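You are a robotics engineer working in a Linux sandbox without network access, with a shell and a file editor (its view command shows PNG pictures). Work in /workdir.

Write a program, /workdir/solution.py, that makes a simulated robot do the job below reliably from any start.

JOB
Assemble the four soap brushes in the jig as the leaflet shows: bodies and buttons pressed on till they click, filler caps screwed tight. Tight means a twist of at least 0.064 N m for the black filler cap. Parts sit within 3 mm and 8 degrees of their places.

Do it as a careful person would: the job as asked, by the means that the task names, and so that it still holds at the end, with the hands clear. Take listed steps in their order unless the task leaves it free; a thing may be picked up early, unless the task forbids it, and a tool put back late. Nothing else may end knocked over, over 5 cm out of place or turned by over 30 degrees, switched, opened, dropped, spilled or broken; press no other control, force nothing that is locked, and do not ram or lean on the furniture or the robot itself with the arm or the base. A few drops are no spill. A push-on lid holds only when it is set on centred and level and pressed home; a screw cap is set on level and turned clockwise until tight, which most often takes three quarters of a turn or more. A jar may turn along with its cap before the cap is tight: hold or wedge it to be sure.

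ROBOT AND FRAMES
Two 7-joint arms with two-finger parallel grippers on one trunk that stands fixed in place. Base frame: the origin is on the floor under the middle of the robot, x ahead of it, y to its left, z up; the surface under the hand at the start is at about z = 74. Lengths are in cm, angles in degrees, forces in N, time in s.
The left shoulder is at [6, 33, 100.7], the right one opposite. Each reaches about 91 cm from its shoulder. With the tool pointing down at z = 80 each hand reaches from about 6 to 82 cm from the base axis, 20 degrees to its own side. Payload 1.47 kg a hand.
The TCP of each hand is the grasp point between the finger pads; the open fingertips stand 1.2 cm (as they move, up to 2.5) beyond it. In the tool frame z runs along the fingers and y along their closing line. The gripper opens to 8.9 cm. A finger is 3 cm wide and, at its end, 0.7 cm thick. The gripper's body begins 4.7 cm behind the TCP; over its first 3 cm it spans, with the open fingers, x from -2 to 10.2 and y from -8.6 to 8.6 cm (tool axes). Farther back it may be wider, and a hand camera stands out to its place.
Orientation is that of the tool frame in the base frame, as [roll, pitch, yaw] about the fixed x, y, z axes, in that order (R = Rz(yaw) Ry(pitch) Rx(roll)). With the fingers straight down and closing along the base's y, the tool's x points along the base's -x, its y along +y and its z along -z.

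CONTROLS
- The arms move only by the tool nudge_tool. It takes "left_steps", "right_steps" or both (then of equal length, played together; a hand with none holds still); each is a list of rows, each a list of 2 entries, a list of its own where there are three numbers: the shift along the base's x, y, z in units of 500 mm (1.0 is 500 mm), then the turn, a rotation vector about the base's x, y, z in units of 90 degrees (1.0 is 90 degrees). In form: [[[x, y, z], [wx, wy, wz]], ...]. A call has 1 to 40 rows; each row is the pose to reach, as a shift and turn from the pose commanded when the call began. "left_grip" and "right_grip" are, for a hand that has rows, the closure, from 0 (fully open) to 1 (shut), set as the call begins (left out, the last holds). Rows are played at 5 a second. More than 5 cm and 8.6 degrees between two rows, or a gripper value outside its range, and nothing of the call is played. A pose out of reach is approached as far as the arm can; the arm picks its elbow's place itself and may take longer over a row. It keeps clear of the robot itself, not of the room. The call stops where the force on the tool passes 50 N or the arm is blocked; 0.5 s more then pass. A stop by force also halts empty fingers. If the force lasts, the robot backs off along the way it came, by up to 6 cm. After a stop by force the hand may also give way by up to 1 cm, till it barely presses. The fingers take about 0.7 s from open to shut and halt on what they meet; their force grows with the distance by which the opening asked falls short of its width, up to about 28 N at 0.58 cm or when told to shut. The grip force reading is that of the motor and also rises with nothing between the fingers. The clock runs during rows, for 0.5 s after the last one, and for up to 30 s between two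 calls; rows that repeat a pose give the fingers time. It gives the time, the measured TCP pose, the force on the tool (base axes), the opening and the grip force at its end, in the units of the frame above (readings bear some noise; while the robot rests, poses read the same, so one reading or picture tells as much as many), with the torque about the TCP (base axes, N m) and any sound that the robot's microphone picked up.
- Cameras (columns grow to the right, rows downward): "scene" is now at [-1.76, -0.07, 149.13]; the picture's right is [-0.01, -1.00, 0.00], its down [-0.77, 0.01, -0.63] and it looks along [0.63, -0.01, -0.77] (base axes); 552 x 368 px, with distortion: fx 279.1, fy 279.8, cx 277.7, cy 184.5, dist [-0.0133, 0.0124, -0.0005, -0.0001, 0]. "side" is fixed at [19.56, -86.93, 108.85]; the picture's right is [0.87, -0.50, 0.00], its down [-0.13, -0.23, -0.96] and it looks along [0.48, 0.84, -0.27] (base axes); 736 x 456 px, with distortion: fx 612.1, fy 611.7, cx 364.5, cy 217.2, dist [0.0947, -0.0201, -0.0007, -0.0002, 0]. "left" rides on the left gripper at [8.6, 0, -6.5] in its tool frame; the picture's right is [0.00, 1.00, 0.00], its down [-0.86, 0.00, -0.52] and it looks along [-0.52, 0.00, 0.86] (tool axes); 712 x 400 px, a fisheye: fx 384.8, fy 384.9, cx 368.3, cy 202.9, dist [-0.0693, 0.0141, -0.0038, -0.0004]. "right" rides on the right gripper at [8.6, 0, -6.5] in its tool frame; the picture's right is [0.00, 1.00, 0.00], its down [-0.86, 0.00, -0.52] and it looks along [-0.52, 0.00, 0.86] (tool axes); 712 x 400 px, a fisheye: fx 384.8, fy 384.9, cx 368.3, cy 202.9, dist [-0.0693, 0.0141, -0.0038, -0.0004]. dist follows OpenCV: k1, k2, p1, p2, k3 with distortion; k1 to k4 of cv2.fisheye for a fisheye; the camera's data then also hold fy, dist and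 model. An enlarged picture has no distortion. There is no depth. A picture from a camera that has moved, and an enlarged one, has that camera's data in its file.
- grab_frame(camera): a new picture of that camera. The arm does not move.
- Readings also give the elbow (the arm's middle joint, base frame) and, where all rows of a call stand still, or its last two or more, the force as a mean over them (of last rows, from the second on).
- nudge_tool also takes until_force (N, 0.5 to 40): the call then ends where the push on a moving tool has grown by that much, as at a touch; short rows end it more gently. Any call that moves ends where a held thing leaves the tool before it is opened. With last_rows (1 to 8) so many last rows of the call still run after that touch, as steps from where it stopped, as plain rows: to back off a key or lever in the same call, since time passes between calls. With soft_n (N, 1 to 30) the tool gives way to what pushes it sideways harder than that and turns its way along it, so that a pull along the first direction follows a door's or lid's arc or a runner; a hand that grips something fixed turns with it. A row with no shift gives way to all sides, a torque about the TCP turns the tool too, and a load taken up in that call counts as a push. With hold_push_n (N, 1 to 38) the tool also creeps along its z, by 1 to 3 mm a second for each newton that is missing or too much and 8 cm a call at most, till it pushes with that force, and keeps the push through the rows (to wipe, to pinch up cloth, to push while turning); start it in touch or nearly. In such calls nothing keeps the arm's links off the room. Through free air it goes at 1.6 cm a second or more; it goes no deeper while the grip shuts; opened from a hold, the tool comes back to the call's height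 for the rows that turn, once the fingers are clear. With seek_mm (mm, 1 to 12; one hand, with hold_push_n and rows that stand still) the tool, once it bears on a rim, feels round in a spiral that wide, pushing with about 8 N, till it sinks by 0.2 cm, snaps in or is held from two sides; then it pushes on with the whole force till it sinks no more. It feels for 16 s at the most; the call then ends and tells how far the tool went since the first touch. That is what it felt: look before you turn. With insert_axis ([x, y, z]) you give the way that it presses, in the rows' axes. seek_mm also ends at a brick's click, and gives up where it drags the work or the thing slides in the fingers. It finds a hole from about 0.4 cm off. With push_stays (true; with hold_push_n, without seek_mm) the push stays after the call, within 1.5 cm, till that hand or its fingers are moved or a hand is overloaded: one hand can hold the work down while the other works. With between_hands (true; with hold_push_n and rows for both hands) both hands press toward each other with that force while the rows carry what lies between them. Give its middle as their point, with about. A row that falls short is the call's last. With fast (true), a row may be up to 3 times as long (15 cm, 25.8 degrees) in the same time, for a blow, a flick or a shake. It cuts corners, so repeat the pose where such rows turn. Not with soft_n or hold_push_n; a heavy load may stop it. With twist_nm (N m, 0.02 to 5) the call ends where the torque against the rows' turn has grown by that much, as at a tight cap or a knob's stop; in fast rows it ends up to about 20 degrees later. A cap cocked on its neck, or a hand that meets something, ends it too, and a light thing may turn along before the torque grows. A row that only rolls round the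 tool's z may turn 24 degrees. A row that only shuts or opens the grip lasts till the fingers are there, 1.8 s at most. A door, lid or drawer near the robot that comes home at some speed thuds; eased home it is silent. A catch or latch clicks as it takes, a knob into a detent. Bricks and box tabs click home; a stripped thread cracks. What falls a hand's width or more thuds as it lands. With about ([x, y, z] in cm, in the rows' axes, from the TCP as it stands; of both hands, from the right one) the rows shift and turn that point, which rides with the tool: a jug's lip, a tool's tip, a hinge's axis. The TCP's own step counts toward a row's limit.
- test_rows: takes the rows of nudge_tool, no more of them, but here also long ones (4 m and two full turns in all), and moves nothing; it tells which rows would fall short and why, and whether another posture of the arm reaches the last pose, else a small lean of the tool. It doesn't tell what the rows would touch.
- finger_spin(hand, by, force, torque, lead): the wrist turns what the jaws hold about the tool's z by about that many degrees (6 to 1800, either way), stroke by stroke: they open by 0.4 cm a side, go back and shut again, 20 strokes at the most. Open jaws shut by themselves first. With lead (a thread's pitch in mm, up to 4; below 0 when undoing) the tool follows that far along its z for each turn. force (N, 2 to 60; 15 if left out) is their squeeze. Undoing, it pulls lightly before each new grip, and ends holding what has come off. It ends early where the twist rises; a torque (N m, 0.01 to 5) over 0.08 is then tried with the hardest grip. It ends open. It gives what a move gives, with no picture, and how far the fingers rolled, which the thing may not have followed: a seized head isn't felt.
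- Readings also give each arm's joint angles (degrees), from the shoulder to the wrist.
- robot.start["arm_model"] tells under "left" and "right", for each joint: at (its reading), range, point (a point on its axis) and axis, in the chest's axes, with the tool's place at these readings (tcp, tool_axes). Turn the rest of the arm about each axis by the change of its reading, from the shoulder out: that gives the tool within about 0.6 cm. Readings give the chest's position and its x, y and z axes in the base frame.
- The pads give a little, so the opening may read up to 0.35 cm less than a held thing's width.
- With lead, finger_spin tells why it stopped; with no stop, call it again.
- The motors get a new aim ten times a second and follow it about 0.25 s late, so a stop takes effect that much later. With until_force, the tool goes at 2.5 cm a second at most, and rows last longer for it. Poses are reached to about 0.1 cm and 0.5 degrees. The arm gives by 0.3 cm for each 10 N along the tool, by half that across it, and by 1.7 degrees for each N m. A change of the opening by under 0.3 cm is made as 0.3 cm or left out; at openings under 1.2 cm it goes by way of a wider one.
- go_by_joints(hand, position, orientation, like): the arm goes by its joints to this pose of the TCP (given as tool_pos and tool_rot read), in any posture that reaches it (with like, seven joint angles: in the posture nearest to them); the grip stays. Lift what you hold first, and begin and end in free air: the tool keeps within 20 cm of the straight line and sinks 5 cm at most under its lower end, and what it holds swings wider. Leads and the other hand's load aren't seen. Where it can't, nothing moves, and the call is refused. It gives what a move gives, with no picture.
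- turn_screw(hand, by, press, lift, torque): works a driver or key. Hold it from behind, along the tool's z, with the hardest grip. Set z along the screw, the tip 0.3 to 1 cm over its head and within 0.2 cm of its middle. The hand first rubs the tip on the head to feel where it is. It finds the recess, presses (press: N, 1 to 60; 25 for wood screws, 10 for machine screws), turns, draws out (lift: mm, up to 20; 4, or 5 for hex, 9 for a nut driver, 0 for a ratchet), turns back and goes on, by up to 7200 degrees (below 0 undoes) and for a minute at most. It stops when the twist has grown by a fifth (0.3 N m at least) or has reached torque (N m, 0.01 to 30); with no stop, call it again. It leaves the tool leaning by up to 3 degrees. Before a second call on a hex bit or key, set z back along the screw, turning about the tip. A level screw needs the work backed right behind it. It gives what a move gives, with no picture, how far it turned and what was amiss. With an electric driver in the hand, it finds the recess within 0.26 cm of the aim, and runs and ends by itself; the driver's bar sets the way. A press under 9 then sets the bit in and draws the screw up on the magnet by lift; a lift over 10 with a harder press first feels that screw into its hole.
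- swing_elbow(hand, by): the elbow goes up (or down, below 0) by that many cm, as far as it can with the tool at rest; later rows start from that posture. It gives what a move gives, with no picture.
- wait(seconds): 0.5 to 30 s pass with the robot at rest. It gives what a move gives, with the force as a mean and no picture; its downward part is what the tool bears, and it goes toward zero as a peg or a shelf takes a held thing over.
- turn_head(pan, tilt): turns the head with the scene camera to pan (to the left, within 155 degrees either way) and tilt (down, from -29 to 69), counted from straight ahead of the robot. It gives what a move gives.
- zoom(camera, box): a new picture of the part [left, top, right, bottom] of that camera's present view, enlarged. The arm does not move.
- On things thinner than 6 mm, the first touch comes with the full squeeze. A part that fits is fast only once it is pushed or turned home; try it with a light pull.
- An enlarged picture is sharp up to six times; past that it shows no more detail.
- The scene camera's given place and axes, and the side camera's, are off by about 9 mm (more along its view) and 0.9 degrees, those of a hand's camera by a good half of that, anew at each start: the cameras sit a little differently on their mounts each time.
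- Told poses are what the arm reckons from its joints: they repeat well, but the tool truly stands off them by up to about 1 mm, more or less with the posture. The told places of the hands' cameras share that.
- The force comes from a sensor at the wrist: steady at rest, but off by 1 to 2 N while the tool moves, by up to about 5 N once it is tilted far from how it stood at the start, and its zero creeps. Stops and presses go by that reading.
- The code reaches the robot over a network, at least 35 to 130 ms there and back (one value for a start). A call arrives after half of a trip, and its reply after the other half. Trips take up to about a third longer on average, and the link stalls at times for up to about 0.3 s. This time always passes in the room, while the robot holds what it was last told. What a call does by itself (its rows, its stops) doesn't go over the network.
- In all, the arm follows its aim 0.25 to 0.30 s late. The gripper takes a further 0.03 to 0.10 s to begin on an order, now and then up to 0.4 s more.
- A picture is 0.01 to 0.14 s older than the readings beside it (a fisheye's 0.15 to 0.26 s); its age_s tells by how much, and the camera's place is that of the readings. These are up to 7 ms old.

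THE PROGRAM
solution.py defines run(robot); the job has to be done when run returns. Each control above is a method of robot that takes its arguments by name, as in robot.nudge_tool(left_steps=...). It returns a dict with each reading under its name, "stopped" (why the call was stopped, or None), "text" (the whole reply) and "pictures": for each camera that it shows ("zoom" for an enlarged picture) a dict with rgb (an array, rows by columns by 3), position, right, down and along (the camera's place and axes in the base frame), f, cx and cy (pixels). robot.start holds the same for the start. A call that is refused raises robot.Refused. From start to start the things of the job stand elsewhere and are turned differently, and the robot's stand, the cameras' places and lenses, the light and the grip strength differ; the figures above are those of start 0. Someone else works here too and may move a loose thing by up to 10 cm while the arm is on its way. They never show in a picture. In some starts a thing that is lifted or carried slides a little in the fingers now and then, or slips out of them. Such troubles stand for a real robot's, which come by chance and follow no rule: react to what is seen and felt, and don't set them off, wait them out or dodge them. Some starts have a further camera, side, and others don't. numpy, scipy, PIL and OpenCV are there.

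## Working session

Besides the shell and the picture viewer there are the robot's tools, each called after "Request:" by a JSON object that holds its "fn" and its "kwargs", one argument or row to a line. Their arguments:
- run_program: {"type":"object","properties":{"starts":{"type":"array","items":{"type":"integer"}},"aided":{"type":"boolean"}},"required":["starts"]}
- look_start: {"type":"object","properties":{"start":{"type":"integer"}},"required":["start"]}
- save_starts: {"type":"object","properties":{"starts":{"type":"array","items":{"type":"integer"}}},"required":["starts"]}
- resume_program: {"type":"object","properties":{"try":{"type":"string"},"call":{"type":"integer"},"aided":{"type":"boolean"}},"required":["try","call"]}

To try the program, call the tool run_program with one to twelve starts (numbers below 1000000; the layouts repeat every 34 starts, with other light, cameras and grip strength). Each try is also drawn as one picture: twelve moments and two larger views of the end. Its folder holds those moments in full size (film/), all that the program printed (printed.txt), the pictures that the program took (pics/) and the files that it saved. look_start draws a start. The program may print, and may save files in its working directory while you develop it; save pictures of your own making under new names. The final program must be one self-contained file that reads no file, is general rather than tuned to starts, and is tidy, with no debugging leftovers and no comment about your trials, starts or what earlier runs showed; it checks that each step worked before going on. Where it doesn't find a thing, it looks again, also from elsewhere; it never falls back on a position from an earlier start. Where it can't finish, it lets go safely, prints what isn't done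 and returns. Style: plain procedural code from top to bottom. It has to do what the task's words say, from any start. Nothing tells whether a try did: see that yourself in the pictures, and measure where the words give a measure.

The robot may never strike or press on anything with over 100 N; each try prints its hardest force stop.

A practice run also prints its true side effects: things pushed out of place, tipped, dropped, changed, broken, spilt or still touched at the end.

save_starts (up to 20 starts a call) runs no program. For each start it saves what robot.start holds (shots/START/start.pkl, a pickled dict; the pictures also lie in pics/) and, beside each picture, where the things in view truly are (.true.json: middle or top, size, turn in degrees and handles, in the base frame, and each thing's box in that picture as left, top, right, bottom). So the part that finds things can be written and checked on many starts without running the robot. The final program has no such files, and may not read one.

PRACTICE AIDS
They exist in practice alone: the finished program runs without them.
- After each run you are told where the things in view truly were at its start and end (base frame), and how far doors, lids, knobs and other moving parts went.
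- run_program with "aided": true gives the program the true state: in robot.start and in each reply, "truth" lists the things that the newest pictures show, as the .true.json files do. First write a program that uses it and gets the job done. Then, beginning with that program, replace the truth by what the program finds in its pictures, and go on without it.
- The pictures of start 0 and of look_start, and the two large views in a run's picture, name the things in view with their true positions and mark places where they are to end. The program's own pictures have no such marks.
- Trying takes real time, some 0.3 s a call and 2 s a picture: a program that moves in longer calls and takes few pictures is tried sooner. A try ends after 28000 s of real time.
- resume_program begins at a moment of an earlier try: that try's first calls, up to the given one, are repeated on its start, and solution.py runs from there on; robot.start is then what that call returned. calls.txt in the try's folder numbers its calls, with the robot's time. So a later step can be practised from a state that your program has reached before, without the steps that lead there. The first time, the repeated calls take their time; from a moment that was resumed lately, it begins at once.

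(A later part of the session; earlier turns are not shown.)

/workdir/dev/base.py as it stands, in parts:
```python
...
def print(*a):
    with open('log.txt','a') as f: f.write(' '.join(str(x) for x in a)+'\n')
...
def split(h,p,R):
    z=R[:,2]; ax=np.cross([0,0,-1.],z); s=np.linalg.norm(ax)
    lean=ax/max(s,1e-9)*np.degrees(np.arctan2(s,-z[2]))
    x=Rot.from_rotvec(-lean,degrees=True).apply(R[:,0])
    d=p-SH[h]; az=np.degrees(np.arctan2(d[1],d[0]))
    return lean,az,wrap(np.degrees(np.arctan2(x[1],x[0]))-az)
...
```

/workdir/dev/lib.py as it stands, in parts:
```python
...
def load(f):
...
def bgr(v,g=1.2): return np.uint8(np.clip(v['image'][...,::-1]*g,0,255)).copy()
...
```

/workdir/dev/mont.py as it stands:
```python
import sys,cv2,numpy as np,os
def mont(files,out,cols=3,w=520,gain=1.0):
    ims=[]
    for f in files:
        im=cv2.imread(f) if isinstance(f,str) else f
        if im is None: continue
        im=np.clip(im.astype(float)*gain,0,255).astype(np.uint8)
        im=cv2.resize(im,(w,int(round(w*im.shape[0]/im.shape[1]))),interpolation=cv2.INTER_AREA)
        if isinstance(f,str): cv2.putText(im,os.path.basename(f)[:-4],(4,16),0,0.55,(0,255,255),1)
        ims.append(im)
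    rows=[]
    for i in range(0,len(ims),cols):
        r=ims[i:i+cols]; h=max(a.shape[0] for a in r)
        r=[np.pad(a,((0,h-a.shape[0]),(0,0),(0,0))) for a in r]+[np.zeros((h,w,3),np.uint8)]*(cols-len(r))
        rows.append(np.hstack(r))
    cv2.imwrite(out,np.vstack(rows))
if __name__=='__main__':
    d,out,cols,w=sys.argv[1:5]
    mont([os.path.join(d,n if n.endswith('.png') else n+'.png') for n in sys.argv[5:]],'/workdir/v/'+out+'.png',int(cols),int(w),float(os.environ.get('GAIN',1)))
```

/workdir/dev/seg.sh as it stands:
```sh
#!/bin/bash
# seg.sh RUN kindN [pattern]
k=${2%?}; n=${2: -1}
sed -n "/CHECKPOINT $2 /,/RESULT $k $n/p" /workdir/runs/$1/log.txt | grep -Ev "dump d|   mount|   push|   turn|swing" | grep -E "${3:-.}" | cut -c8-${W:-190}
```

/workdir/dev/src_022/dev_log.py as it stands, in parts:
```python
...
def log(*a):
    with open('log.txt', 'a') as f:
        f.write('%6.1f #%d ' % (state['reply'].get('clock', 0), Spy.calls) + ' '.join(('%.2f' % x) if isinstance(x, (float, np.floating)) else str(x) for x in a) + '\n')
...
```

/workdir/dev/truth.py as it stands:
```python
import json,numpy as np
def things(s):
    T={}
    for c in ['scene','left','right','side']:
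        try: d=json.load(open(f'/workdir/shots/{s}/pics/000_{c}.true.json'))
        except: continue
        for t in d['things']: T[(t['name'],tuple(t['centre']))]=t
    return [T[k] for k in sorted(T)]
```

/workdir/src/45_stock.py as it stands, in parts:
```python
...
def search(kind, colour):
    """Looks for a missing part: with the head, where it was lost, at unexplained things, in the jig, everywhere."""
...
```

```bash
cd /workdir; ls runs/022_start37 | grep -v '^d[0-9]' | head -40; sed -n '1275,1295p' runs/022_start37/calls.txt | cut -c1-260; cat src/dev_log.py
```

```text
c_body0.pkl
c_body1.pkl
c_body2.pkl
c_body3.pkl
c_button0.pkl
c_button1.pkl
c_button2.pkl
c_button3.pkl
c_cap0.pkl
c_cap1.pkl
c_cap2.pkl
c_cap3.pkl
c_pad0.pkl
c_pad1.pkl
c_pad2.pkl
c_pad3.pkl
c_plunger0.pkl
c_plunger1.pkl
c_plunger2.pkl
c_plunger3.pkl
calls.txt
film
film.png
log.txt
pics
printed.txt
solution.py
1275 2239.3 s nudge_tool
1276 2243.4 s nudge_tool
1277 2243.6 s zoom
1278 2245.4 s nudge_tool
1279 2247.3 s nudge_tool
1280 2248.2 s nudge_tool
1281 2249.1 s nudge_tool
1282 2249.9 s nudge_tool
1283 2250.8 s nudge_tool
1284 2251.7 s nudge_tool
1285 2252.6 s nudge_tool
1286 2253.4 s nudge_tool
1287 2256.1 s nudge_tool
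1288 2258.4 s nudge_tool
1289 2259.3 s nudge_tool
1290 2260.3 s nudge_tool
1291 2264.0 s nudge_tool
1292 2265.1 s nudge_tool
1293 2267.4 s nudge_tool
1294 2269.8 s nudge_tool
1295 2270.7 s nudge_tool


import pickle, time, traceback, os
np.set_printoptions(precision=2, suppress=True, linewidth=200)
T0 = time.time()
def log(*a):
    with open('log.txt', 'a') as f:
        f.write('%6.1f #%d ' % (state['reply'].get('clock', 0), Spy.calls) + ' '.join(('%.2f' % x) if isinstance(x, (float, np.floating)) else str(x) for x in a) + '\n')
def packed(view):
    v = {k: x for k, x in view.items() if not k.startswith('features')}; w = state['white'][v['camera']]
    v['image'] = cv2.imencode('.png', np.uint8(np.clip(np.rint(v['image'] / w), 0, 255)))[1]; v['white'] = w
    return v
def dump(name, **kw):
    state['n'] = state.get('n', 0) + 1
    kw['views'] = [packed(v) for v in kw.get('views', [])]
    kw['state'] = {k: state[k] for k in ('bench', 'jig', 'parts', 'mount_error', 'white', 'aim', 'colours') if k in state}
    kw['truth'] = Spy.truth
    pickle.dump(kw, open('d%03d_%s.pkl' % (state['n'], name), 'wb'))
    log('      dump d%03d_%s' % (state['n'], name))
def desc(pose):
    return '%s tilt %.1f dir %.0f yaw %.1f' % (pose[:3, 3], angle_between(pose[:3, 2], UP), heading(pose[:3, 2]), heading(pose[:3, 0]))
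TRUE_MID = {'pad': [0, 0, 1.3], 'body': [5.35, 0, 1.4], 'plunger': [0, 0, 1.2], 'button': [0, 0, 0.65], 'cap': [0, 0, 0.7]}
def nearest_truth(kind, point):
    T = [t for t in Spy.truth or [] if t['name'].split()[-1] == kind]
    return min(T, key=lambda t: np.linalg.norm(np.array(t['centre']) - point), default=None)
def versus(part, pose):
    c = carried(pose, TRUE_MID[part['kind']]); t = nearest_truth(part['kind'], c)
    return '' if t is None else '| err %s true tilt %s yaw %s' % (c - t['centre'], t['tilt'], wrap(t['yaw'] + 90))
def truth_of(part):
    c = carried(part['pose'] if part.get('placed', True) or 'grasp' not in part else tool_pose(state['busy']) @ part['grasp'], TRUE_MID[part['kind']]); t = nearest_truth(part['kind'], c)
    return '' if t is None else '| %s %s tilt %s yaw %s' % (part['kind'], t['centre'], t['tilt'], wrap(t['yaw'] + 90))
class Spy:
    calls = 0; truth = None; pics = 0
    def __init__(self, robot): self.robot = robot; self.start = robot.start; self.Refused = robot.Refused; Spy.truth = robot.start.get('truth')
    def __getattr__(self, name):
        def f(**kw):
            r = getattr(self.robot, name)(**kw); Spy.calls += 1; Spy.pics += name in ('zoom', 'grab_frame')
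            Spy.truth = r.get('truth', Spy.truth)
            if r.get('stopped'): log('      STOP', name, r['stopped'][:150])
            if 'heard' in r['text']: log('      HEARD', r['text'][r['text'].index('heard'):][:80].replace('\n', ' '))
            return r
        return f
def checkpoint(name):
    s = {k: v for k, v in state.items() if k not in ('robot', 'ground', 'lowest ground')}
    s['lens'] = {c: dict(v, image=np.zeros(v['image'].shape[:2] + (0,))) for c, v in s['lens'].items()}
    s['reply'] = {k: v for k, v in s['reply'].items() if k != 'pictures'}
    pickle.dump((s, Spy.calls), open('c_%s.pkl' % name, 'wb')); log('CHECKPOINT', name, 'call', Spy.calls, 'real %.0f' % (time.time() - T0), 'pics', Spy.pics)
_fit_part = fit_part
def fit_part(kind, station):
    checkpoint('%s%d' % (kind, station))
    r = _fit_part(kind, station); log('RESULT', kind, station, r)
    if STOP_AT == '%s%d' % (kind, station): raise SystemExit
    return r
_run = run
def run(robot):
    robot = Spy(robot)
    try:
        if RESUME:
            s, Spy.calls = pickle.load(open(RESUME, 'rb')); state.update(s); state['robot'] = robot; state.setdefault('leads', []); state.setdefault('leaflet end', -29.0)
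            state['ground'] = height_map([carried(state['bench'], block) for block in (MAT, PLATE)])
            state['lowest ground'] = cv2.erode(state['ground'], np.ones((9, 9)))
            name = RESUME.split('c_')[-1][:-4]
            if 'experiment' in globals(): return experiment()
            for kind in KINDS[KINDS.index(name[:-1]):]:
                if kind != name[:-1]: survey()
                for station in range(int(name[-1]) if kind == name[:-1] else 0, 4):
                    if not fit_part(kind, station): print('failed', kind, station); return
            park()
        else:
            _run(robot)
    except SystemExit:
        pass
    except Exception:
        log(traceback.format_exc()); print(traceback.format_exc()[-600:])
    log('END real %.0f' % (time.time() - T0), 'pics', Spy.pics)
```

```bash
cd /workdir; cat dev/lib.py; ls runs/022_start37/pics | awk -F_ '$1>=1270 && $1<=1445' | head -20; ls runs/022_start37/pics | wc -l; ls runs/022_start37/pics | sed -n '470,500p'
```

```text
import sys,glob,os,pickle,time; sys.path.insert(0,'/workdir/dev')
from mont import mont
from truth import things
for _f in sorted(glob.glob('/workdir/src/[0-9]*.py')): exec(compile(open(_f).read(),_f,'exec'))
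np.set_printoptions(precision=2, suppress=True, linewidth=200)
def log(*a): pass
def load(f):
    d=pickle.load(open(f,'rb'))
    for v in d['views']: v['image']=cv2.imdecode(v['image'],1).astype(np.float32)*v['white']
    for p in d['state'].get('parts',[]): p.setdefault('measured',False); p['colour']=ROUND.get(p['kind'],p['colour'])
    if 'part' in d: d['part']['colour']=ROUND.get(d['part']['kind'],d['part']['colour'])
    state.update(d['state']); state.setdefault('busy',None); state.setdefault('leaflet end',-29.0)
    state['ground']=height_map([carried(state['bench'],b) for b in (MAT,PLATE)])
    state['lowest ground']=cv2.erode(state['ground'],np.ones((9,9)))
    return d
def bgr(v,g=1.2): return np.uint8(np.clip(v['image'][...,::-1]*g,0,255)).copy()
def overlay(v,shape,pose,im=None,col=(0,0,255),crop=None,size=400):
    im=bgr(v) if im is None else im
    pts,px,n,w=visible_edges(v,shape,pose); px=px[w>1e-4]
    if crop:
        c=project(v,crop[0]); s=size/2/(crop[1]*magnification(v,crop[0]))
        M=np.float32([[s,0,size/2-s*c[0]],[0,s,size/2-s*c[1]]]); im=cv2.warpAffine(im,M,(size,size),flags=cv2.INTER_CUBIC); px=px*s+M[:,2]
    for q in px: cv2.circle(im,(int(round(q[0]*16)),int(round(q[1]*16))),16,col,-1,cv2.LINE_AA,4)
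    return im
def desc(pose):
    return '%s tilt %.1f dir %.0f yaw %.1f'%(pose[:3,3],angle_between(pose[:3,2],UP),heading(pose[:3,2]),heading(pose[:3,0]))
1276_zoom.json
1276_zoom.png
1278_zoom.json
1278_zoom.png
1280_zoom.json
1280_zoom.png
1282_zoom.json
1282_zoom.png
1284_zoom.json
1284_zoom.png
1290_zoom.json
1290_zoom.png
1311_zoom.json
1311_zoom.png
1331_zoom.json
1331_zoom.png
1332_zoom.json
1332_zoom.png
1335_zoom.json
1335_zoom.png
1282
193_zoom.png
195_zoom.json
195_zoom.png
1962_zoom.json
1962_zoom.png
1964_zoom.json
1964_zoom.png
1966_zoom.json
1966_zoom.png
1968_zoom.json
1968_zoom.png
1970_zoom.json
1970_zoom.png
1972_zoom.json
1972_zoom.png
1974_zoom.json
1974_zoom.png
1977_zoom.json
1977_zoom.png
1978_zoom.json
1978_zoom.png
197_zoom.json
197_zoom.png
1981_zoom.json
1981_zoom.png
1983_zoom.json
1983_zoom.png
1985_zoom.json
1985_zoom.png
1987_zoom.json
1987_zoom.png
```

```bash
cd /workdir; for r in runs/0{17,20,21,22}_start*; do grep -H "screwed" $r/log.txt | awk '{printf "%s:%s/%s ", substr($1,6,12), $4, $6}'; echo; done | sed 's/ [0-9]*_start[0-9/a-z]*:/ /g' | cut -c1-200
```

```text
017_start0/l:724.03/0.309 715.37/0.138 719.81/0.133 724.06/0.192 
017_start12/:720.79/0.135 719.50/0.138 724.61/0.181 723.12/0.160 
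017_start15/:725.34/0.200 719.90/0.139 715.08/0.134 712.87/0.131 

017_start18/:723.20/0.299 722.30/0.230 722.40/0.311 
017_start2/l:722.00/0.280 719.05/0.249 725.34/0.167 723.17/0.270 
017_start20/:725.38/0.246 719.83/0.133 722.70/0.198 
017_start21/:712.04/0.130 721.83/0.286 723.80/0.189 723.71/0.199 
017_start3/l:722.21/0.211 722.48/0.190 724.69/0.190 725.20/0.147 
017_start7/l:724.50/0.296 725.30/0.310 727.07/0.230 720.44/0.179 
017_start8/l:721.48/0.283 723.30/0.216 722.10/0.190 
017_start9/l:712.51/0.140 721.87/0.230 715.70/0.140 722.71/0.260 
020_start1/l:720.79/0.205 
020_start10/:721.10/0.190 721.20/0.134 
020_start13/:726.20/0.160 
020_start14/:723.27/0.189 723.00/0.300 723.12/0.220 
020_start16/:721.92/0.196 726.40/0.174 724.22/0.170 
020_start18/:717.69/0.190 
020_start19/:724.13/0.249 720.78/0.192 
020_start20/:722.36/0.265 724.13/0.278 721.29/0.175 
020_start22/:722.28/0.219 722.30/0.179 
020_start23/:722.81/0.149 701.56/0.179 
020_start6/l:725.13/0.260 
020_start8/l:721.20/0.180 724.80/0.272 




021_start17/:720.80/0.219 



021_start4/l:719.90/0.130 
021_start5/l:717.49/0.139 


022_start34/:715.49/0.131 722.60/0.219 721.63/0.269 
022_start36/:708.81/0.133 723.34/0.279 
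022_start37/:1104.04/0.040 96.01/0.000 70.76/0.159 
022_start38/:724.20/0.260 724.68/0.181 
022_start39/:724.29/0.322 714.94/0.152 711.56/0.140 
022_start41/:722.10/0.261 721.04/0.270 707.71/0.152 712.57/0.140 
022_start43/:711.62/0.139 715.53/0.133 721.30/0.269 
022_start45/:724.91/0.191 724.67/0.298 724.95/0.229 
022_start46/:721.91/0.312 721.14/0.141 717.57/0.139 721.12/0.180 
022_start49/:711.25/0.131 723.37/0.179 721.45/0.258 
022_start51/:722.50/0.150 723.40/0.210 
022_start55/:722.54/0.270 725.24/0.190 719.51/0.130 722.42/0.279 
```

```bash
cd /workdir; cat > /tmp/a.py <<'E'
exec(open('/workdir/dev/lib.py').read())
ims=[]
for n in ('d086_seat','d087_seated','d088_seat'):
    d=load('runs/022_start37/%s.pkl'%n); v=d['views'][0]
    im=bgr(v); ims.append(cv2.resize(im,(640,int(640*im.shape[0]/im.shape[1]))))
    print(n,[ (t['name'],t['centre'],t['tilt'],t['yaw']) for t in d['truth'] if 'cap' in t['name'] or 'body' in t['name']])
H=max(i.shape[0] for i in ims)
cv2.imwrite('/tmp/v.png',np.hstack([cv2.copyMakeBorder(i,0,H-i.shape[0],0,0,0) for i in ims]))
E
python /tmp/a.py; grep -n "HEARD" runs/022_start37/log.txt | awk -F'#' '{print $2}' | awk '$1>1200 && $1<1600'
```

```text
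d086_seat [('green brush body', [71.6, 24.3, 79.6], 0, -89.0), ('black filler cap', [58.7, -3.5, 75.1], 27, 9.0), ('blue brush body', [71.6, 17.7, 79.6], 0, -90.0), ('black filler cap', [54.2, -7.4, 74.7], 0, 35.0), ('pink brush body', [71.6, 11.1, 79.6], 0, -90.0)]
d087_seated [('green brush body', [71.6, 24.3, 79.6], 0, -89.0), ('black filler cap', [58.7, -3.5, 75.1], 27, 10.0), ('blue brush body', [71.6, 17.7, 79.6], 0, -90.0), ('black filler cap', [54.2, -7.4, 74.7], 0, 35.0), ('pink brush body', [71.6, 11.1, 79.6], 0, -90.0)]
d088_seat [('green brush body', [68.9, 19.0, 83.2], 9, -66.0), ('black filler cap', [58.7, -3.5, 75.1], 27, 10.0), ('blue brush body', [71.3, 15.0, 80.4], 59, -68.0), ('black filler cap', [54.2, -7.4, 74.7], 0, 35.0), ('pink brush body', [71.5, 9.9, 80.1], 38, -82.0)]
1262       HEARD heard: snap
```

View /tmp/v.png

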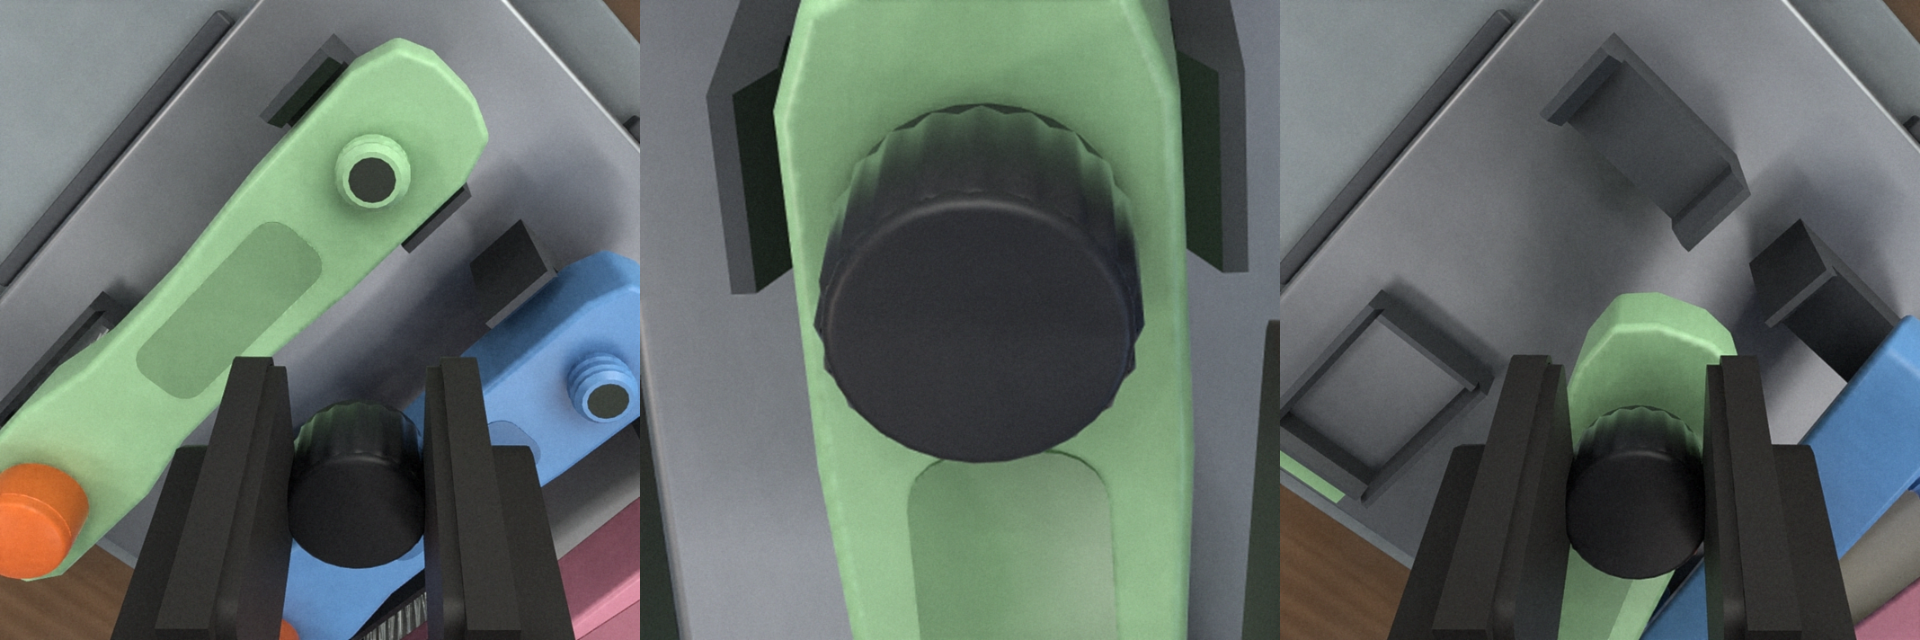

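```bash
cd /workdir; cat > /tmp/a.py <<'E'
import glob,re,numpy as np
for f in sorted(glob.glob('runs/0[12][0-9]_start*/log.txt')):
    if f<'runs/017': continue
    L=open(f).read().split('\n')
    for i,l in enumerate(L):
        if 'peck cap' in l:
            h=float(re.search(r'height (\S+)',l).group(1))
            if h>0.72: print(f[5:17],'miss',h); continue
            j=i-1; fz=[]
            while 'push' in L[j]:
                fz.append(float(re.findall(r'\[([^\]]*)\]',L[j])[1].split()[2])); j-=1
            tw=[];hs=[];lat=[]
            for m in L[i+1:]:
                if 'screwed' in m: break
                if ' turn ' in m:
                    tw.append(float(m.split()[-1])); b=re.findall(r'\[([^\]]*)\]',m); hs.append(float(b[0].split()[2])); lat.append(np.hypot(*map(float,b[1].split()[:2])))
            if len(tw)>4: print(f[5:17],'h %.2f maxF %.0f'%(h,max(fz)),'tw',np.round(tw[:4],3),'med %.3f'%np.median(tw[:14]),'lat %.1f'%np.median(lat[:14]),'h',hs[0],hs[3],hs[min(13,len(hs)-1)])
E
python /tmp/a.py | awk '{print}' | cut -c1-150 | head -130
```

```text
017_start0/l h 0.55 maxF 3 tw [0.029 0.039 0.029 0.038] med 0.019 lat 1.0 h 0.53 0.41 0.08
017_start0/l h 0.61 maxF 3 tw [0.029 0.049 0.059 0.088] med 0.059 lat 1.6 h 0.59 0.58 0.39
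017_start0/l h 0.51 maxF 3 tw [0.02  0.013 0.01  0.007] med 0.023 lat 1.2 h 0.47 0.35 -0.03
017_start0/l h 0.56 maxF 3 tw [0.019 0.01  0.001 0.005] med 0.013 lat 1.2 h 0.51 0.36 -0.01
017_start12/ h 0.56 maxF 4 tw [0.022 0.011 0.012 0.014] med 0.008 lat 0.8 h 0.52 0.42 0.0
017_start12/ h 0.57 maxF 4 tw [ 0.009 -0.002  0.019  0.018] med 0.009 lat 0.8 h 0.54 0.45 0.01
017_start12/ h 0.56 maxF 3 tw [-0.    0.    0.01 -0.  ] med 0.000 lat 1.1 h 0.5 0.45 -0.02
017_start12/ h 0.66 maxF 4 tw [ 0.02   0.003 -0.021  0.011] med -0.021 lat 0.8 h 0.62 0.53 0.08
017_start15/ h 0.50 maxF 3 tw [ 0.02 -0.01  0.01  0.01] med 0.015 lat 0.5 h 0.46 0.39 0.29
017_start15/ h 0.56 maxF 4 tw [0.039 0.049 0.011 0.019] med 0.034 lat 1.0 h 0.53 0.39 -0.04
017_start15/ h 0.60 maxF 4 tw [0.029 0.026 0.005 0.024] med 0.025 lat 0.9 h 0.54 0.47 0.08
017_start15/ h 0.59 maxF 3 tw [0.03  0.032 0.01  0.001] med 0.030 lat 0.9 h 0.56 0.41 0.1
017_start18/ h 0.56 maxF 4 tw [ 0.02   0.02  -0.011  0.03 ] med 0.010 lat 0.8 h 0.52 0.43 0.03
017_start18/ h 0.58 maxF 5 tw [0.02 0.02 0.02 0.01] med 0.010 lat 0.6 h 0.54 0.38 0.08
017_start18/ h 0.63 maxF 4 tw [ 0.02  0.02  0.02 -0.  ] med 0.020 lat 0.6 h 0.6 0.51 0.1
017_start2/l h 0.59 maxF 4 tw [0.018 0.01  0.01  0.01 ] med 0.018 lat 0.7 h 0.57 0.44 0.03
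017_start2/l h 0.56 maxF 3 tw [-0.03  -0.06  -0.069 -0.079] med -0.054 lat 1.4 h 0.55 0.35 -0.03
017_start2/l h 0.54 maxF 3 tw [ 0.002 -0.012 -0.026 -0.035] med -0.015 lat 1.1 h 0.49 0.34 -0.06
017_start2/l h 0.56 maxF 3 tw [-0.014 -0.016 -0.01  -0.014] med -0.014 lat 1.3 h 0.5 0.4 0.03
017_start20/ h 0.59 maxF 4 tw [0.032 0.024 0.026 0.023] med 0.018 lat 0.9 h 0.51 0.44 0.06
017_start20/ h 0.58 maxF 5 tw [0.033 0.011 0.003 0.004] med 0.006 lat 1.0 h 0.53 0.45 0.0
017_start20/ h 0.68 maxF 4 tw [0.04  0.032 0.045 0.042] med 0.042 lat 2.9 h 0.62 0.54 0.09
017_start21/ h 0.52 maxF 4 tw [0.04 0.05 0.01 0.04] med 0.030 lat 0.8 h 0.48 0.32 0.27
017_start21/ h 0.56 maxF 5 tw [0.009 0.019 0.015 0.019] med 0.016 lat 1.1 h 0.53 0.41 0.03
017_start21/ h 0.58 maxF 5 tw [0.02  0.    0.01  0.011] med 0.010 lat 0.8 h 0.54 0.46 0.02
017_start21/ h 0.56 maxF 4 tw [0.009 0.02  0.02  0.01 ] med 0.010 lat 0.9 h 0.52 0.43 -0.0
017_start3/l h 0.54 maxF 3 tw [ 0.024  0.024 -0.013 -0.012] med -0.002 lat 1.0 h 0.48 0.42 0.03
017_start3/l h 0.49 maxF 5 tw [-0.001  0.001 -0.009 -0.007] med -0.005 lat 0.6 h 0.48 0.36 -0.11
017_start3/l h 0.71 maxF 4 tw [-0.021 -0.03   0.    -0.03 ] med -0.021 lat 0.5 h 0.66 0.57 0.15
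017_start3/l h 0.58 maxF 3 tw [ 0.009 -0.072 -0.028 -0.067] med -0.026 lat 1.3 h 0.55 0.43 0.26
017_start7/l h 0.56 maxF 3 tw [0.019 0.023 0.005 0.011] med 0.011 lat 1.1 h 0.53 0.43 0.05
017_start7/l h 0.54 maxF 4 tw [ 0.019  0.02  -0.     0.002] med 0.005 lat 0.7 h 0.47 0.35 0.0
017_start7/l h 0.57 maxF 4 tw [-0.04 -0.04 -0.04 -0.03] med -0.019 lat 1.2 h 0.52 0.44 -0.06
017_start7/l h 0.51 maxF 3 tw [0.019 0.029 0.01  0.029] med 0.029 lat 1.0 h 0.49 0.41 -0.05
017_start8/l h 0.43 maxF 4 tw [-0.002  0.01  -0.001  0.01 ] med 0.009 lat 0.4 h 0.42 0.24 -0.12
017_start8/l h 0.51 maxF 3 tw [ 0.016  0.013  0.019 -0.001] med -0.001 lat 1.4 h 0.48 0.35 -0.04
017_start8/l h 0.51 maxF 3 tw [ 0.02 -0.    0.01  0.02] med 0.015 lat 0.9 h 0.49 0.35 0.0
017_start9/l h 0.51 maxF 5 tw [ 0.032 -0.04   0.05   0.06 ] med 0.055 lat 1.6 h 0.47 0.45 0.21
017_start9/l h 0.58 maxF 4 tw [0.028 0.017 0.023 0.026] med 0.022 lat 2.2 h 0.53 0.46 0.04
017_start9/l h 0.56 maxF 4 tw [ 0.011  0.001 -0.    -0.02 ] med 0.010 lat 1.8 h 0.51 0.46 0.01
017_start9/l h 0.53 maxF 3 tw [-0.01  -0.001  0.01   0.007] med 0.008 lat 2.4 h 0.49 0.37 -0.02
020_start1/l h 0.58 maxF 4 tw [0.007 0.023 0.001 0.004] med 0.007 lat 1.2 h 0.55 0.4 0.05
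020_start10/ h 0.51 maxF 5 tw [0.02 0.02 0.01 0.01] med 0.010 lat 1.3 h 0.48 0.34 -0.07
020_start10/ h 0.52 maxF 4 tw [0.029 0.046 0.028 0.034] med 0.036 lat 1.6 h 0.47 0.34 -0.03
020_start13/ h 0.52 maxF 5 tw [ 0.01  -0.01  -0.01   0.003] med 0.001 lat 1.0 h 0.47 0.31 -0.06
020_start14/ h 0.62 maxF 5 tw [ 0.01  -0.    -0.002  0.   ] med -0.001 lat 0.7 h 0.56 0.48 0.08
020_start14/ h 0.60 maxF 5 tw [0.01  0.009 0.01  0.01 ] med 0.010 lat 1.2 h 0.56 0.47 0.09
020_start14/ h 0.57 maxF 5 tw [0.02  0.019 0.011 0.03 ] med 0.021 lat 1.7 h 0.52 0.4 0.03
020_start16/ h 0.55 maxF 4 tw [0.019 0.004 0.003 0.006] med 0.007 lat 1.3 h 0.51 0.43 -0.05
020_start16/ h 0.59 maxF 4 tw [-0.041 -0.03  -0.036 -0.036] med -0.028 lat 3.0 h 0.54 0.43 0.06
020_start16/ h 0.55 maxF 3 tw [-0.002 -0.002  0.005  0.03 ] med -0.002 lat 2.5 h 0.52 0.43 -0.07
020_start18/ h 0.61 maxF 5 tw [0.02 0.02 0.01 0.02] med 0.010 lat 1.0 h 0.57 0.46 0.04
020_start19/ h 0.51 maxF 4 tw [ 0.03   0.006 -0.001  0.011] med 0.001 lat 1.1 h 0.51 0.35 -0.03
020_start19/ h 0.51 maxF 4 tw [-0.008 -0.025 -0.017 -0.011] med -0.011 lat 0.8 h 0.48 0.35 0.32
020_start20/ h 0.56 maxF 4 tw [0.019 0.02  0.014 0.021] med 0.014 lat 1.2 h 0.5 0.42 0.05
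020_start20/ h 0.57 maxF 4 tw [0.01  0.01  0.001 0.   ] med -0.005 lat 0.6 h 0.55 0.42 0.01
020_start20/ h 0.60 maxF 4 tw [-0.003 -0.005  0.008 -0.017] med -0.012 lat 2.8 h 0.56 0.42 0.02
020_start22/ h 0.60 maxF 3 tw [-0.008  0.004  0.005  0.007] med 0.005 lat 0.7 h 0.55 0.45 0.01
020_start22/ h 0.65 maxF 4 tw [0.012 0.012 0.009 0.008] med 0.011 lat 0.9 h 0.58 0.52 0.09
020_start23/ h 0.60 maxF 4 tw [-0.001  0.007  0.019  0.02 ] med 0.009 lat 1.7 h 0.56 0.49 -0.01
020_start23/ h 0.52 maxF 3 tw [ 0.04   0.02   0.029 -0.001] med 0.009 lat 1.4 h 0.48 0.35 -0.04
020_start6/l h 0.52 maxF 4 tw [-0.011 -0.02  -0.     0.009] med -0.005 lat 0.8 h 0.48 0.31 -0.08
020_start8/l h 0.50 maxF 5 tw [0.   0.01 0.01 0.01] med 0.010 lat 0.7 h 0.48 0.33 -0.03
020_start8/l h 0.57 maxF 5 tw [0.01  0.01  0.001 0.011] med 0.010 lat 1.6 h 0.54 0.45 -0.01
021_start17/ h 0.55 maxF 5 tw [0.019 0.019 0.01  0.021] med 0.019 lat 0.8 h 0.52 0.44 -0.06
021_start4/l h 0.59 maxF 5 tw [0.011 0.    0.01  0.01 ] med 0.010 lat 1.2 h 0.55 0.42 0.06
021_start5/l h 0.56 maxF 3 tw [0.06  0.079 0.07  0.098] med 0.059 lat 1.4 h 0.51 0.46 0.0
022_start34/ h 0.60 maxF 4 tw [0.011 0.02  0.001 0.032] med 0.011 lat 1.1 h 0.56 0.48 0.06
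022_start34/ h 0.56 maxF 4 tw [ 0.011  0.001  0.002 -0.039] med -0.009 lat 0.9 h 0.53 0.46 0.03
022_start34/ h 0.55 maxF 4 tw [ 0.002 -0.008  0.001 -0.011] med 0.001 lat 1.3 h 0.49 0.42 0.05
022_start36/ h 0.68 maxF 4 tw [0.025 0.044 0.023 0.053] med 0.033 lat 2.5 h 0.66 0.59 0.12
022_start36/ h 0.60 maxF 3 tw [-0.03 -0.03 -0.04 -0.04] med -0.021 lat 0.7 h 0.58 0.46 0.06
022_start37/ h 0.48 maxF 19 tw [0.051 0.081 0.04  0.084] med 0.058 lat 3.8 h 0.46 0.37 -0.02
022_start37/ miss 1.43
022_start37/ miss 1.43
022_start37/ miss 1.3
022_start37/ miss 1.36
022_start37/ miss 1.31
022_start37/ miss 1.24
022_start37/ miss 1.3
022_start37/ miss 1.26
022_start37/ miss 1.31
022_start37/ miss 1.24
022_start37/ miss 1.24
022_start37/ miss 1.21
022_start37/ miss 1.32
022_start37/ miss 0.97
022_start37/ miss 0.86
022_start38/ h 0.54 maxF 4 tw [-0.     0.008  0.009  0.019] med 0.009 lat 1.1 h 0.51 0.4 -0.01
022_start38/ h 0.54 maxF 3 tw [ 0.019  0.025 -0.002  0.02 ] med 0.013 lat 0.9 h 0.5 0.41 -0.05
022_start39/ h 0.51 maxF 4 tw [0.03  0.028 0.007 0.019] med 0.010 lat 1.4 h 0.48 0.36 -0.0
022_start39/ h 0.53 maxF 3 tw [0.072 0.092 0.092 0.072] med 0.071 lat 1.6 h 0.43 0.31 -0.07
022_start39/ h 0.51 maxF 4 tw [0.041 0.041 0.02  0.041] med 0.040 lat 1.7 h 0.46 0.31 -0.04
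022_start41/ h 0.63 maxF 4 tw [0.022 0.02  0.012 0.005] med 0.014 lat 1.4 h 0.58 0.44 0.05
022_start41/ h 0.62 maxF 3 tw [0.03 0.02 0.05 0.03] med 0.025 lat 1.2 h 0.59 0.45 0.1
022_start41/ h 0.45 maxF 4 tw [0.102 0.053 0.052 0.041] med 0.092 lat 1.3 h 0.44 0.37 0.23
022_start41/ h 0.49 maxF 4 tw [0.061 0.03  0.05  0.031] med 0.031 lat 1.4 h 0.46 0.31 0.01
022_start43/ h 0.60 maxF 3 tw [0.06  0.088 0.068 0.086] med 0.073 lat 2.2 h 0.54 0.49 0.05
022_start43/ h 0.56 maxF 4 tw [0.031 0.037 0.033 0.045] med 0.033 lat 1.5 h 0.53 0.43 0.0
022_start43/ h 0.59 maxF 4 tw [0.02  0.009 0.011 0.01 ] med 0.010 lat 1.7 h 0.54 0.4 0.01
022_start45/ h 0.48 maxF 3 tw [0.021 0.012 0.02  0.019] med 0.020 lat 0.4 h 0.45 0.27 -0.15
022_start45/ h 0.45 maxF 4 tw [0.03  0.049 0.03  0.039] med 0.038 lat 1.1 h 0.43 0.31 -0.1
022_start45/ h 0.46 maxF 4 tw [ 0.01  -0.03  -0.001 -0.021] med -0.010 lat 0.9 h 0.39 0.43 -0.12
022_start46/ h 0.62 maxF 4 tw [-0.     0.004 -0.024  0.   ] med -0.005 lat 1.6 h 0.59 0.52 0.05
022_start46/ h 0.64 maxF 5 tw [-0.008  0.001 -0.009  0.001] med -0.008 lat 1.2 h 0.6 0.48 0.1
022_start46/ h 0.66 maxF 4 tw [-0.008  0.001 -0.029 -0.017] med -0.014 lat 1.4 h 0.62 0.47 0.05
022_start46/ h 0.55 maxF 5 tw [-0.02   0.001 -0.031 -0.02 ] med -0.022 lat 2.1 h 0.49 0.37 0.02
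022_start49/ h 0.50 maxF 4 tw [0.01  0.031 0.01  0.061] med 0.030 lat 1.6 h 0.48 0.45 0.03
022_start49/ h 0.59 maxF 4 tw [-0.019 -0.01  -0.03  -0.011] med -0.015 lat 0.9 h 0.53 0.4 0.0
022_start49/ miss 1.09
022_start49/ miss 1.13
022_start49/ miss 1.15
022_start49/ miss 1.07
022_start49/ miss 1.06
022_start49/ miss 0.74
022_start49/ h 0.58 maxF 4 tw [ 0.023  0.014 -0.019  0.   ] med 0.000 lat 0.7 h 0.5 0.47 0.01
022_start51/ h 0.60 maxF 5 tw [0.011 0.02  0.01  0.02 ] med 0.010 lat 1.5 h 0.55 0.41 0.04
022_start51/ h 0.55 maxF 5 tw [0.011 0.021 0.01  0.   ] med 0.010 lat 1.0 h 0.51 0.43 -0.0
022_start55/ h 0.51 maxF 3 tw [ 0.  0.  0. -0.] med 0.000 lat 0.7 h 0.47 0.35 -0.03
022_start55/ h 0.53 maxF 4 tw [ 0.018  0.008 -0.01  -0.011] med 0.007 lat 0.9 h 0.51 0.4 -0.02
022_start55/ h 0.54 maxF 4 tw [0.021 0.011 0.02  0.01 ] med 0.010 lat 0.8 h 0.52 0.39 0.01
022_start55/ h 0.61 maxF 4 tw [0.001 0.02  0.01  0.02 ] med 0.020 lat 0.5 h 0.55 0.43 0.02
```

```bash
cd /workdir; cat > /tmp/a.py <<'E'
import glob,re,numpy as np
for f in sorted(glob.glob('runs/0[12][0-9]_start*/log.txt')):
    if f<'runs/017': continue
    L=open(f).read().split('\n')
    for i,l in enumerate(L):
        if 'screwed' in l:
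            a=float(l.split()[3])
            if 690<a<719.0 or (a>722 and f[5:8]=='022' and 'start4' in f):
                T=[m for m in L[i-60:i] if ' turn ' in m][-9:]
                print(f[5:17],' '.join('%.0f:%.2f'%(float(m.split()[3]),float(m.split()[-1])) for m in T), re.findall(r'\[([^\]]*)\]',T[-1])[1])
E
python /tmp/a.py
```

```text
017_start0/l 631:0.09 635:0.08 639:0.07 643:0.08 647:0.08 672:0.06 708:-0.04 711:0.13 715:0.14  0.68 -2.06  1.1 
017_start15/ 527:0.03 575:0.04 623:0.01 671:0.05 699:-0.03 703:0.08 707:0.09 711:0.11 715:0.13  0.33 -1.12  3.  
017_start15/ 432:0.03 480:0.03 528:0.01 576:0.03 624:0.02 672:0.03 705:-0.05 709:0.11 713:0.13 -0.25 -0.5   2.3 
017_start21/ 480:0.03 528:0.03 576:0.01 624:0.04 672:0.05 700:0.02 704:0.08 708:0.09 712:0.13  1.53 -0.34  2.9 
017_start9/l 634:0.08 639:0.07 643:0.08 647:0.08 651:0.08 668:0.09 705:-0.02 709:0.12 713:0.14 -0.14 -1.06  2.  
017_start9/l 480:0.02 528:-0.01 576:0.01 624:0.02 672:0.02 704:-0.05 708:0.08 712:0.11 716:0.14 -0.79 -0.95  2.5 
020_start18/ 576:0.03 624:0.00 672:0.02 698:-0.07 702:0.07 706:0.09 710:0.10 714:0.12 718:0.19  0.03 -1.62  2.6 
020_start23/ 480:0.01 528:-0.01 576:-0.00 624:0.03 672:0.01 690:0.02 694:0.05 698:0.10 702:0.18  0.1  -1.34  2.4 
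021_start5/l 384:0.04 432:0.05 480:0.06 528:0.05 576:0.08 625:0.04 672:0.09 714:-0.08 717:0.14  0.11 -1.42  0.3 
022_start34/ 432:0.00 480:0.01 528:0.00 576:0.02 624:0.00 672:0.01 708:-0.01 712:0.11 715:0.13 -1.18  0.03  2.  
022_start36/ 383:0.03 431:0.00 479:0.01 527:0.03 575:0.03 623:0.01 671:0.03 705:-0.06 709:0.13 -0.11 -1.55  1.7 
022_start39/ 383:0.06 431:0.04 479:0.07 527:0.06 575:0.08 623:0.05 671:0.05 712:-0.06 715:0.15  0.42 -1.05  0.5 
022_start39/ 432:0.04 480:0.04 528:0.03 576:0.05 623:0.01 672:0.03 704:0.00 708:0.10 712:0.14 -0.56 -1.15  2.2 
022_start41/ 528:0.01 576:0.03 624:0.01 672:0.02 706:-0.08 710:0.09 714:0.12 718:0.13 722:0.26  0.04 -0.21  2.9 
022_start41/ 530:0.11 534:0.08 539:0.10 542:0.11 576:0.04 624:0.06 672:0.02 704:0.00 708:0.15  0.57 -0.39  0.1 
022_start41/ 626:0.05 630:0.06 633:0.05 637:0.05 641:0.04 672:0.04 705:0.01 709:0.10 713:0.14  1.36 -0.98  1.7 
022_start43/ 480:0.08 528:0.05 575:0.08 623:0.04 671:0.08 700:0.02 704:0.09 708:0.10 712:0.14  0.82 -1.62  2.3 
022_start43/ 480:0.04 528:0.01 576:0.03 624:0.02 672:0.03 704:-0.06 707:0.08 711:0.10 716:0.13  0.4  -0.79  2.51
022_start45/ 576:0.02 624:0.00 672:0.02 705:-0.07 709:0.08 713:0.10 717:0.12 721:0.12 725:0.19 -0.14 -0.68  2.6 
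022_start45/ 480:0.07 527:0.02 575:0.04 623:0.02 671:0.04 713:-0.01 717:0.13 721:0.13 725:0.30 -0.12 -1.44  2.4 
022_start45/ 576:-0.02 624:-0.00 672:-0.02 705:-0.01 709:0.09 713:0.11 717:0.11 721:0.12 725:0.23  1.4 -0.3  2.6
022_start46/ 528:-0.02 576:-0.00 624:-0.03 672:-0.01 702:-0.04 706:0.04 710:0.06 713:0.08 718:0.14 -0.16  0.49  3.09
022_start49/ 431:0.02 479:0.02 527:0.02 575:0.06 623:0.01 671:0.04 704:0.00 707:0.10 711:0.13 -0.47 -1.44  2.3 
022_start49/ 480:-0.00 528:-0.02 576:-0.02 624:-0.01 672:-0.02 712:-0.06 715:0.07 720:0.09 723:0.18  0.11 -0.71  2.6 
```

```bash
cd /workdir; for s in 34:plunger3 36:button2 38:plunger2 38:button3 39:cap3 43:cap2 45:plunger3 51:button2 51:body3; do echo "=== $s"; grep -m1 "cal right" runs/022_start${s%:*}/log.txt | cut -c8-120;  W=175 dev/seg.sh 022_start${s%:*} ${s#*:} "FOUND|NO PLAN|LOST|DROP" | head -4; done
```

```text
=== 34:plunger3
#36 cal right 0.18 [4, 3, 4, 4, 2, 3] [61.   -0.51 76.08] -0.02
#843 NO PLAN plunger 3 1
#852 NO PLAN plunger 3 1
#852 NO PLAN plunger 3 1
#861 NO PLAN plunger 3 1
=== 36:button2
#36 cal right 0.21 [4, 3, 4, 4, 2, 3] [61.11 -0.45 76.28] 0.11
#811 NO PLAN button 2 2
#824 NO PLAN button 2 2
#837 NO PLAN button 2 2
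#850 NO PLAN button 2 2
=== 38:plunger2
#36 cal right 0.12 [4, 4, 4, 4, 2, 3] [56.04 14.5  76.11] 0.10
#732 NO PLAN plunger 2 2
#748 NO PLAN plunger 2 2
#817 NO PLAN plunger 2 1
#826 NO PLAN plunger 2 1
=== 38:button3
#36 cal right 0.12 [4, 4, 4, 4, 2, 3] [56.04 14.5  76.11] 0.10
#926 NO PLAN button 3 2
#946 NO PLAN button 3 2
#946 NO PLAN button 3 2
#966 NO PLAN button 3 2
=== 39:cap3
#36 cal right 0.19 [4, 4, 4, 4, 2, 3] [60.98  4.6  76.09] 0.05
#1389 NO PLAN cap 3 1
#1398 NO PLAN cap 3 1
#1398 NO PLAN cap 3 1
#1407 NO PLAN cap 3 1
=== 43:cap2
#36 cal right 0.12 [4, 4, 4, 4, 2, 3] [56.05 -0.58 76.08] -0.01
#1074 NO PLAN cap 2 2
#1087 NO PLAN cap 2 2
#1180 NO PLAN cap 2 1
#1189 NO PLAN cap 2 1
=== 45:plunger3
#36 cal right 0.13 [4, 3, 4, 4, 2, 3] [61.    4.56 76.07] 0.17
#779 NO PLAN plunger 3 1
#788 NO PLAN plunger 3 1
#788 NO PLAN plunger 3 1
#797 NO PLAN plunger 3 1
=== 51:button2
#36 cal right 0.14 [4, 3, 4, 4, 2, 3] [56.03  9.54 76.13] 0.07
#833 DROP button [ 1.31 -8.38] height 7.75
#836 LOST button [57.24  1.26 87.01] None 0.0
#848 FOUND? button [(array([  8.6 , -45.39,  -1.45]), 180), (array([-0.43, -6.43,  1.17]), 154)]
#848 NO PLAN button 2 2
=== 51:body3
#36 cal right 0.14 [4, 3, 4, 4, 2, 3] [56.03  9.54 76.13] 0.07
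#415 DROP body [4.21 8.65] height 6.97
#418 LOST body [54.92 18.21 86.15] None 0.0
#430 FOUND? body [(array([3.84, 6.54, 1.71]), 90)]
#430 NO PLAN body 3 1
```

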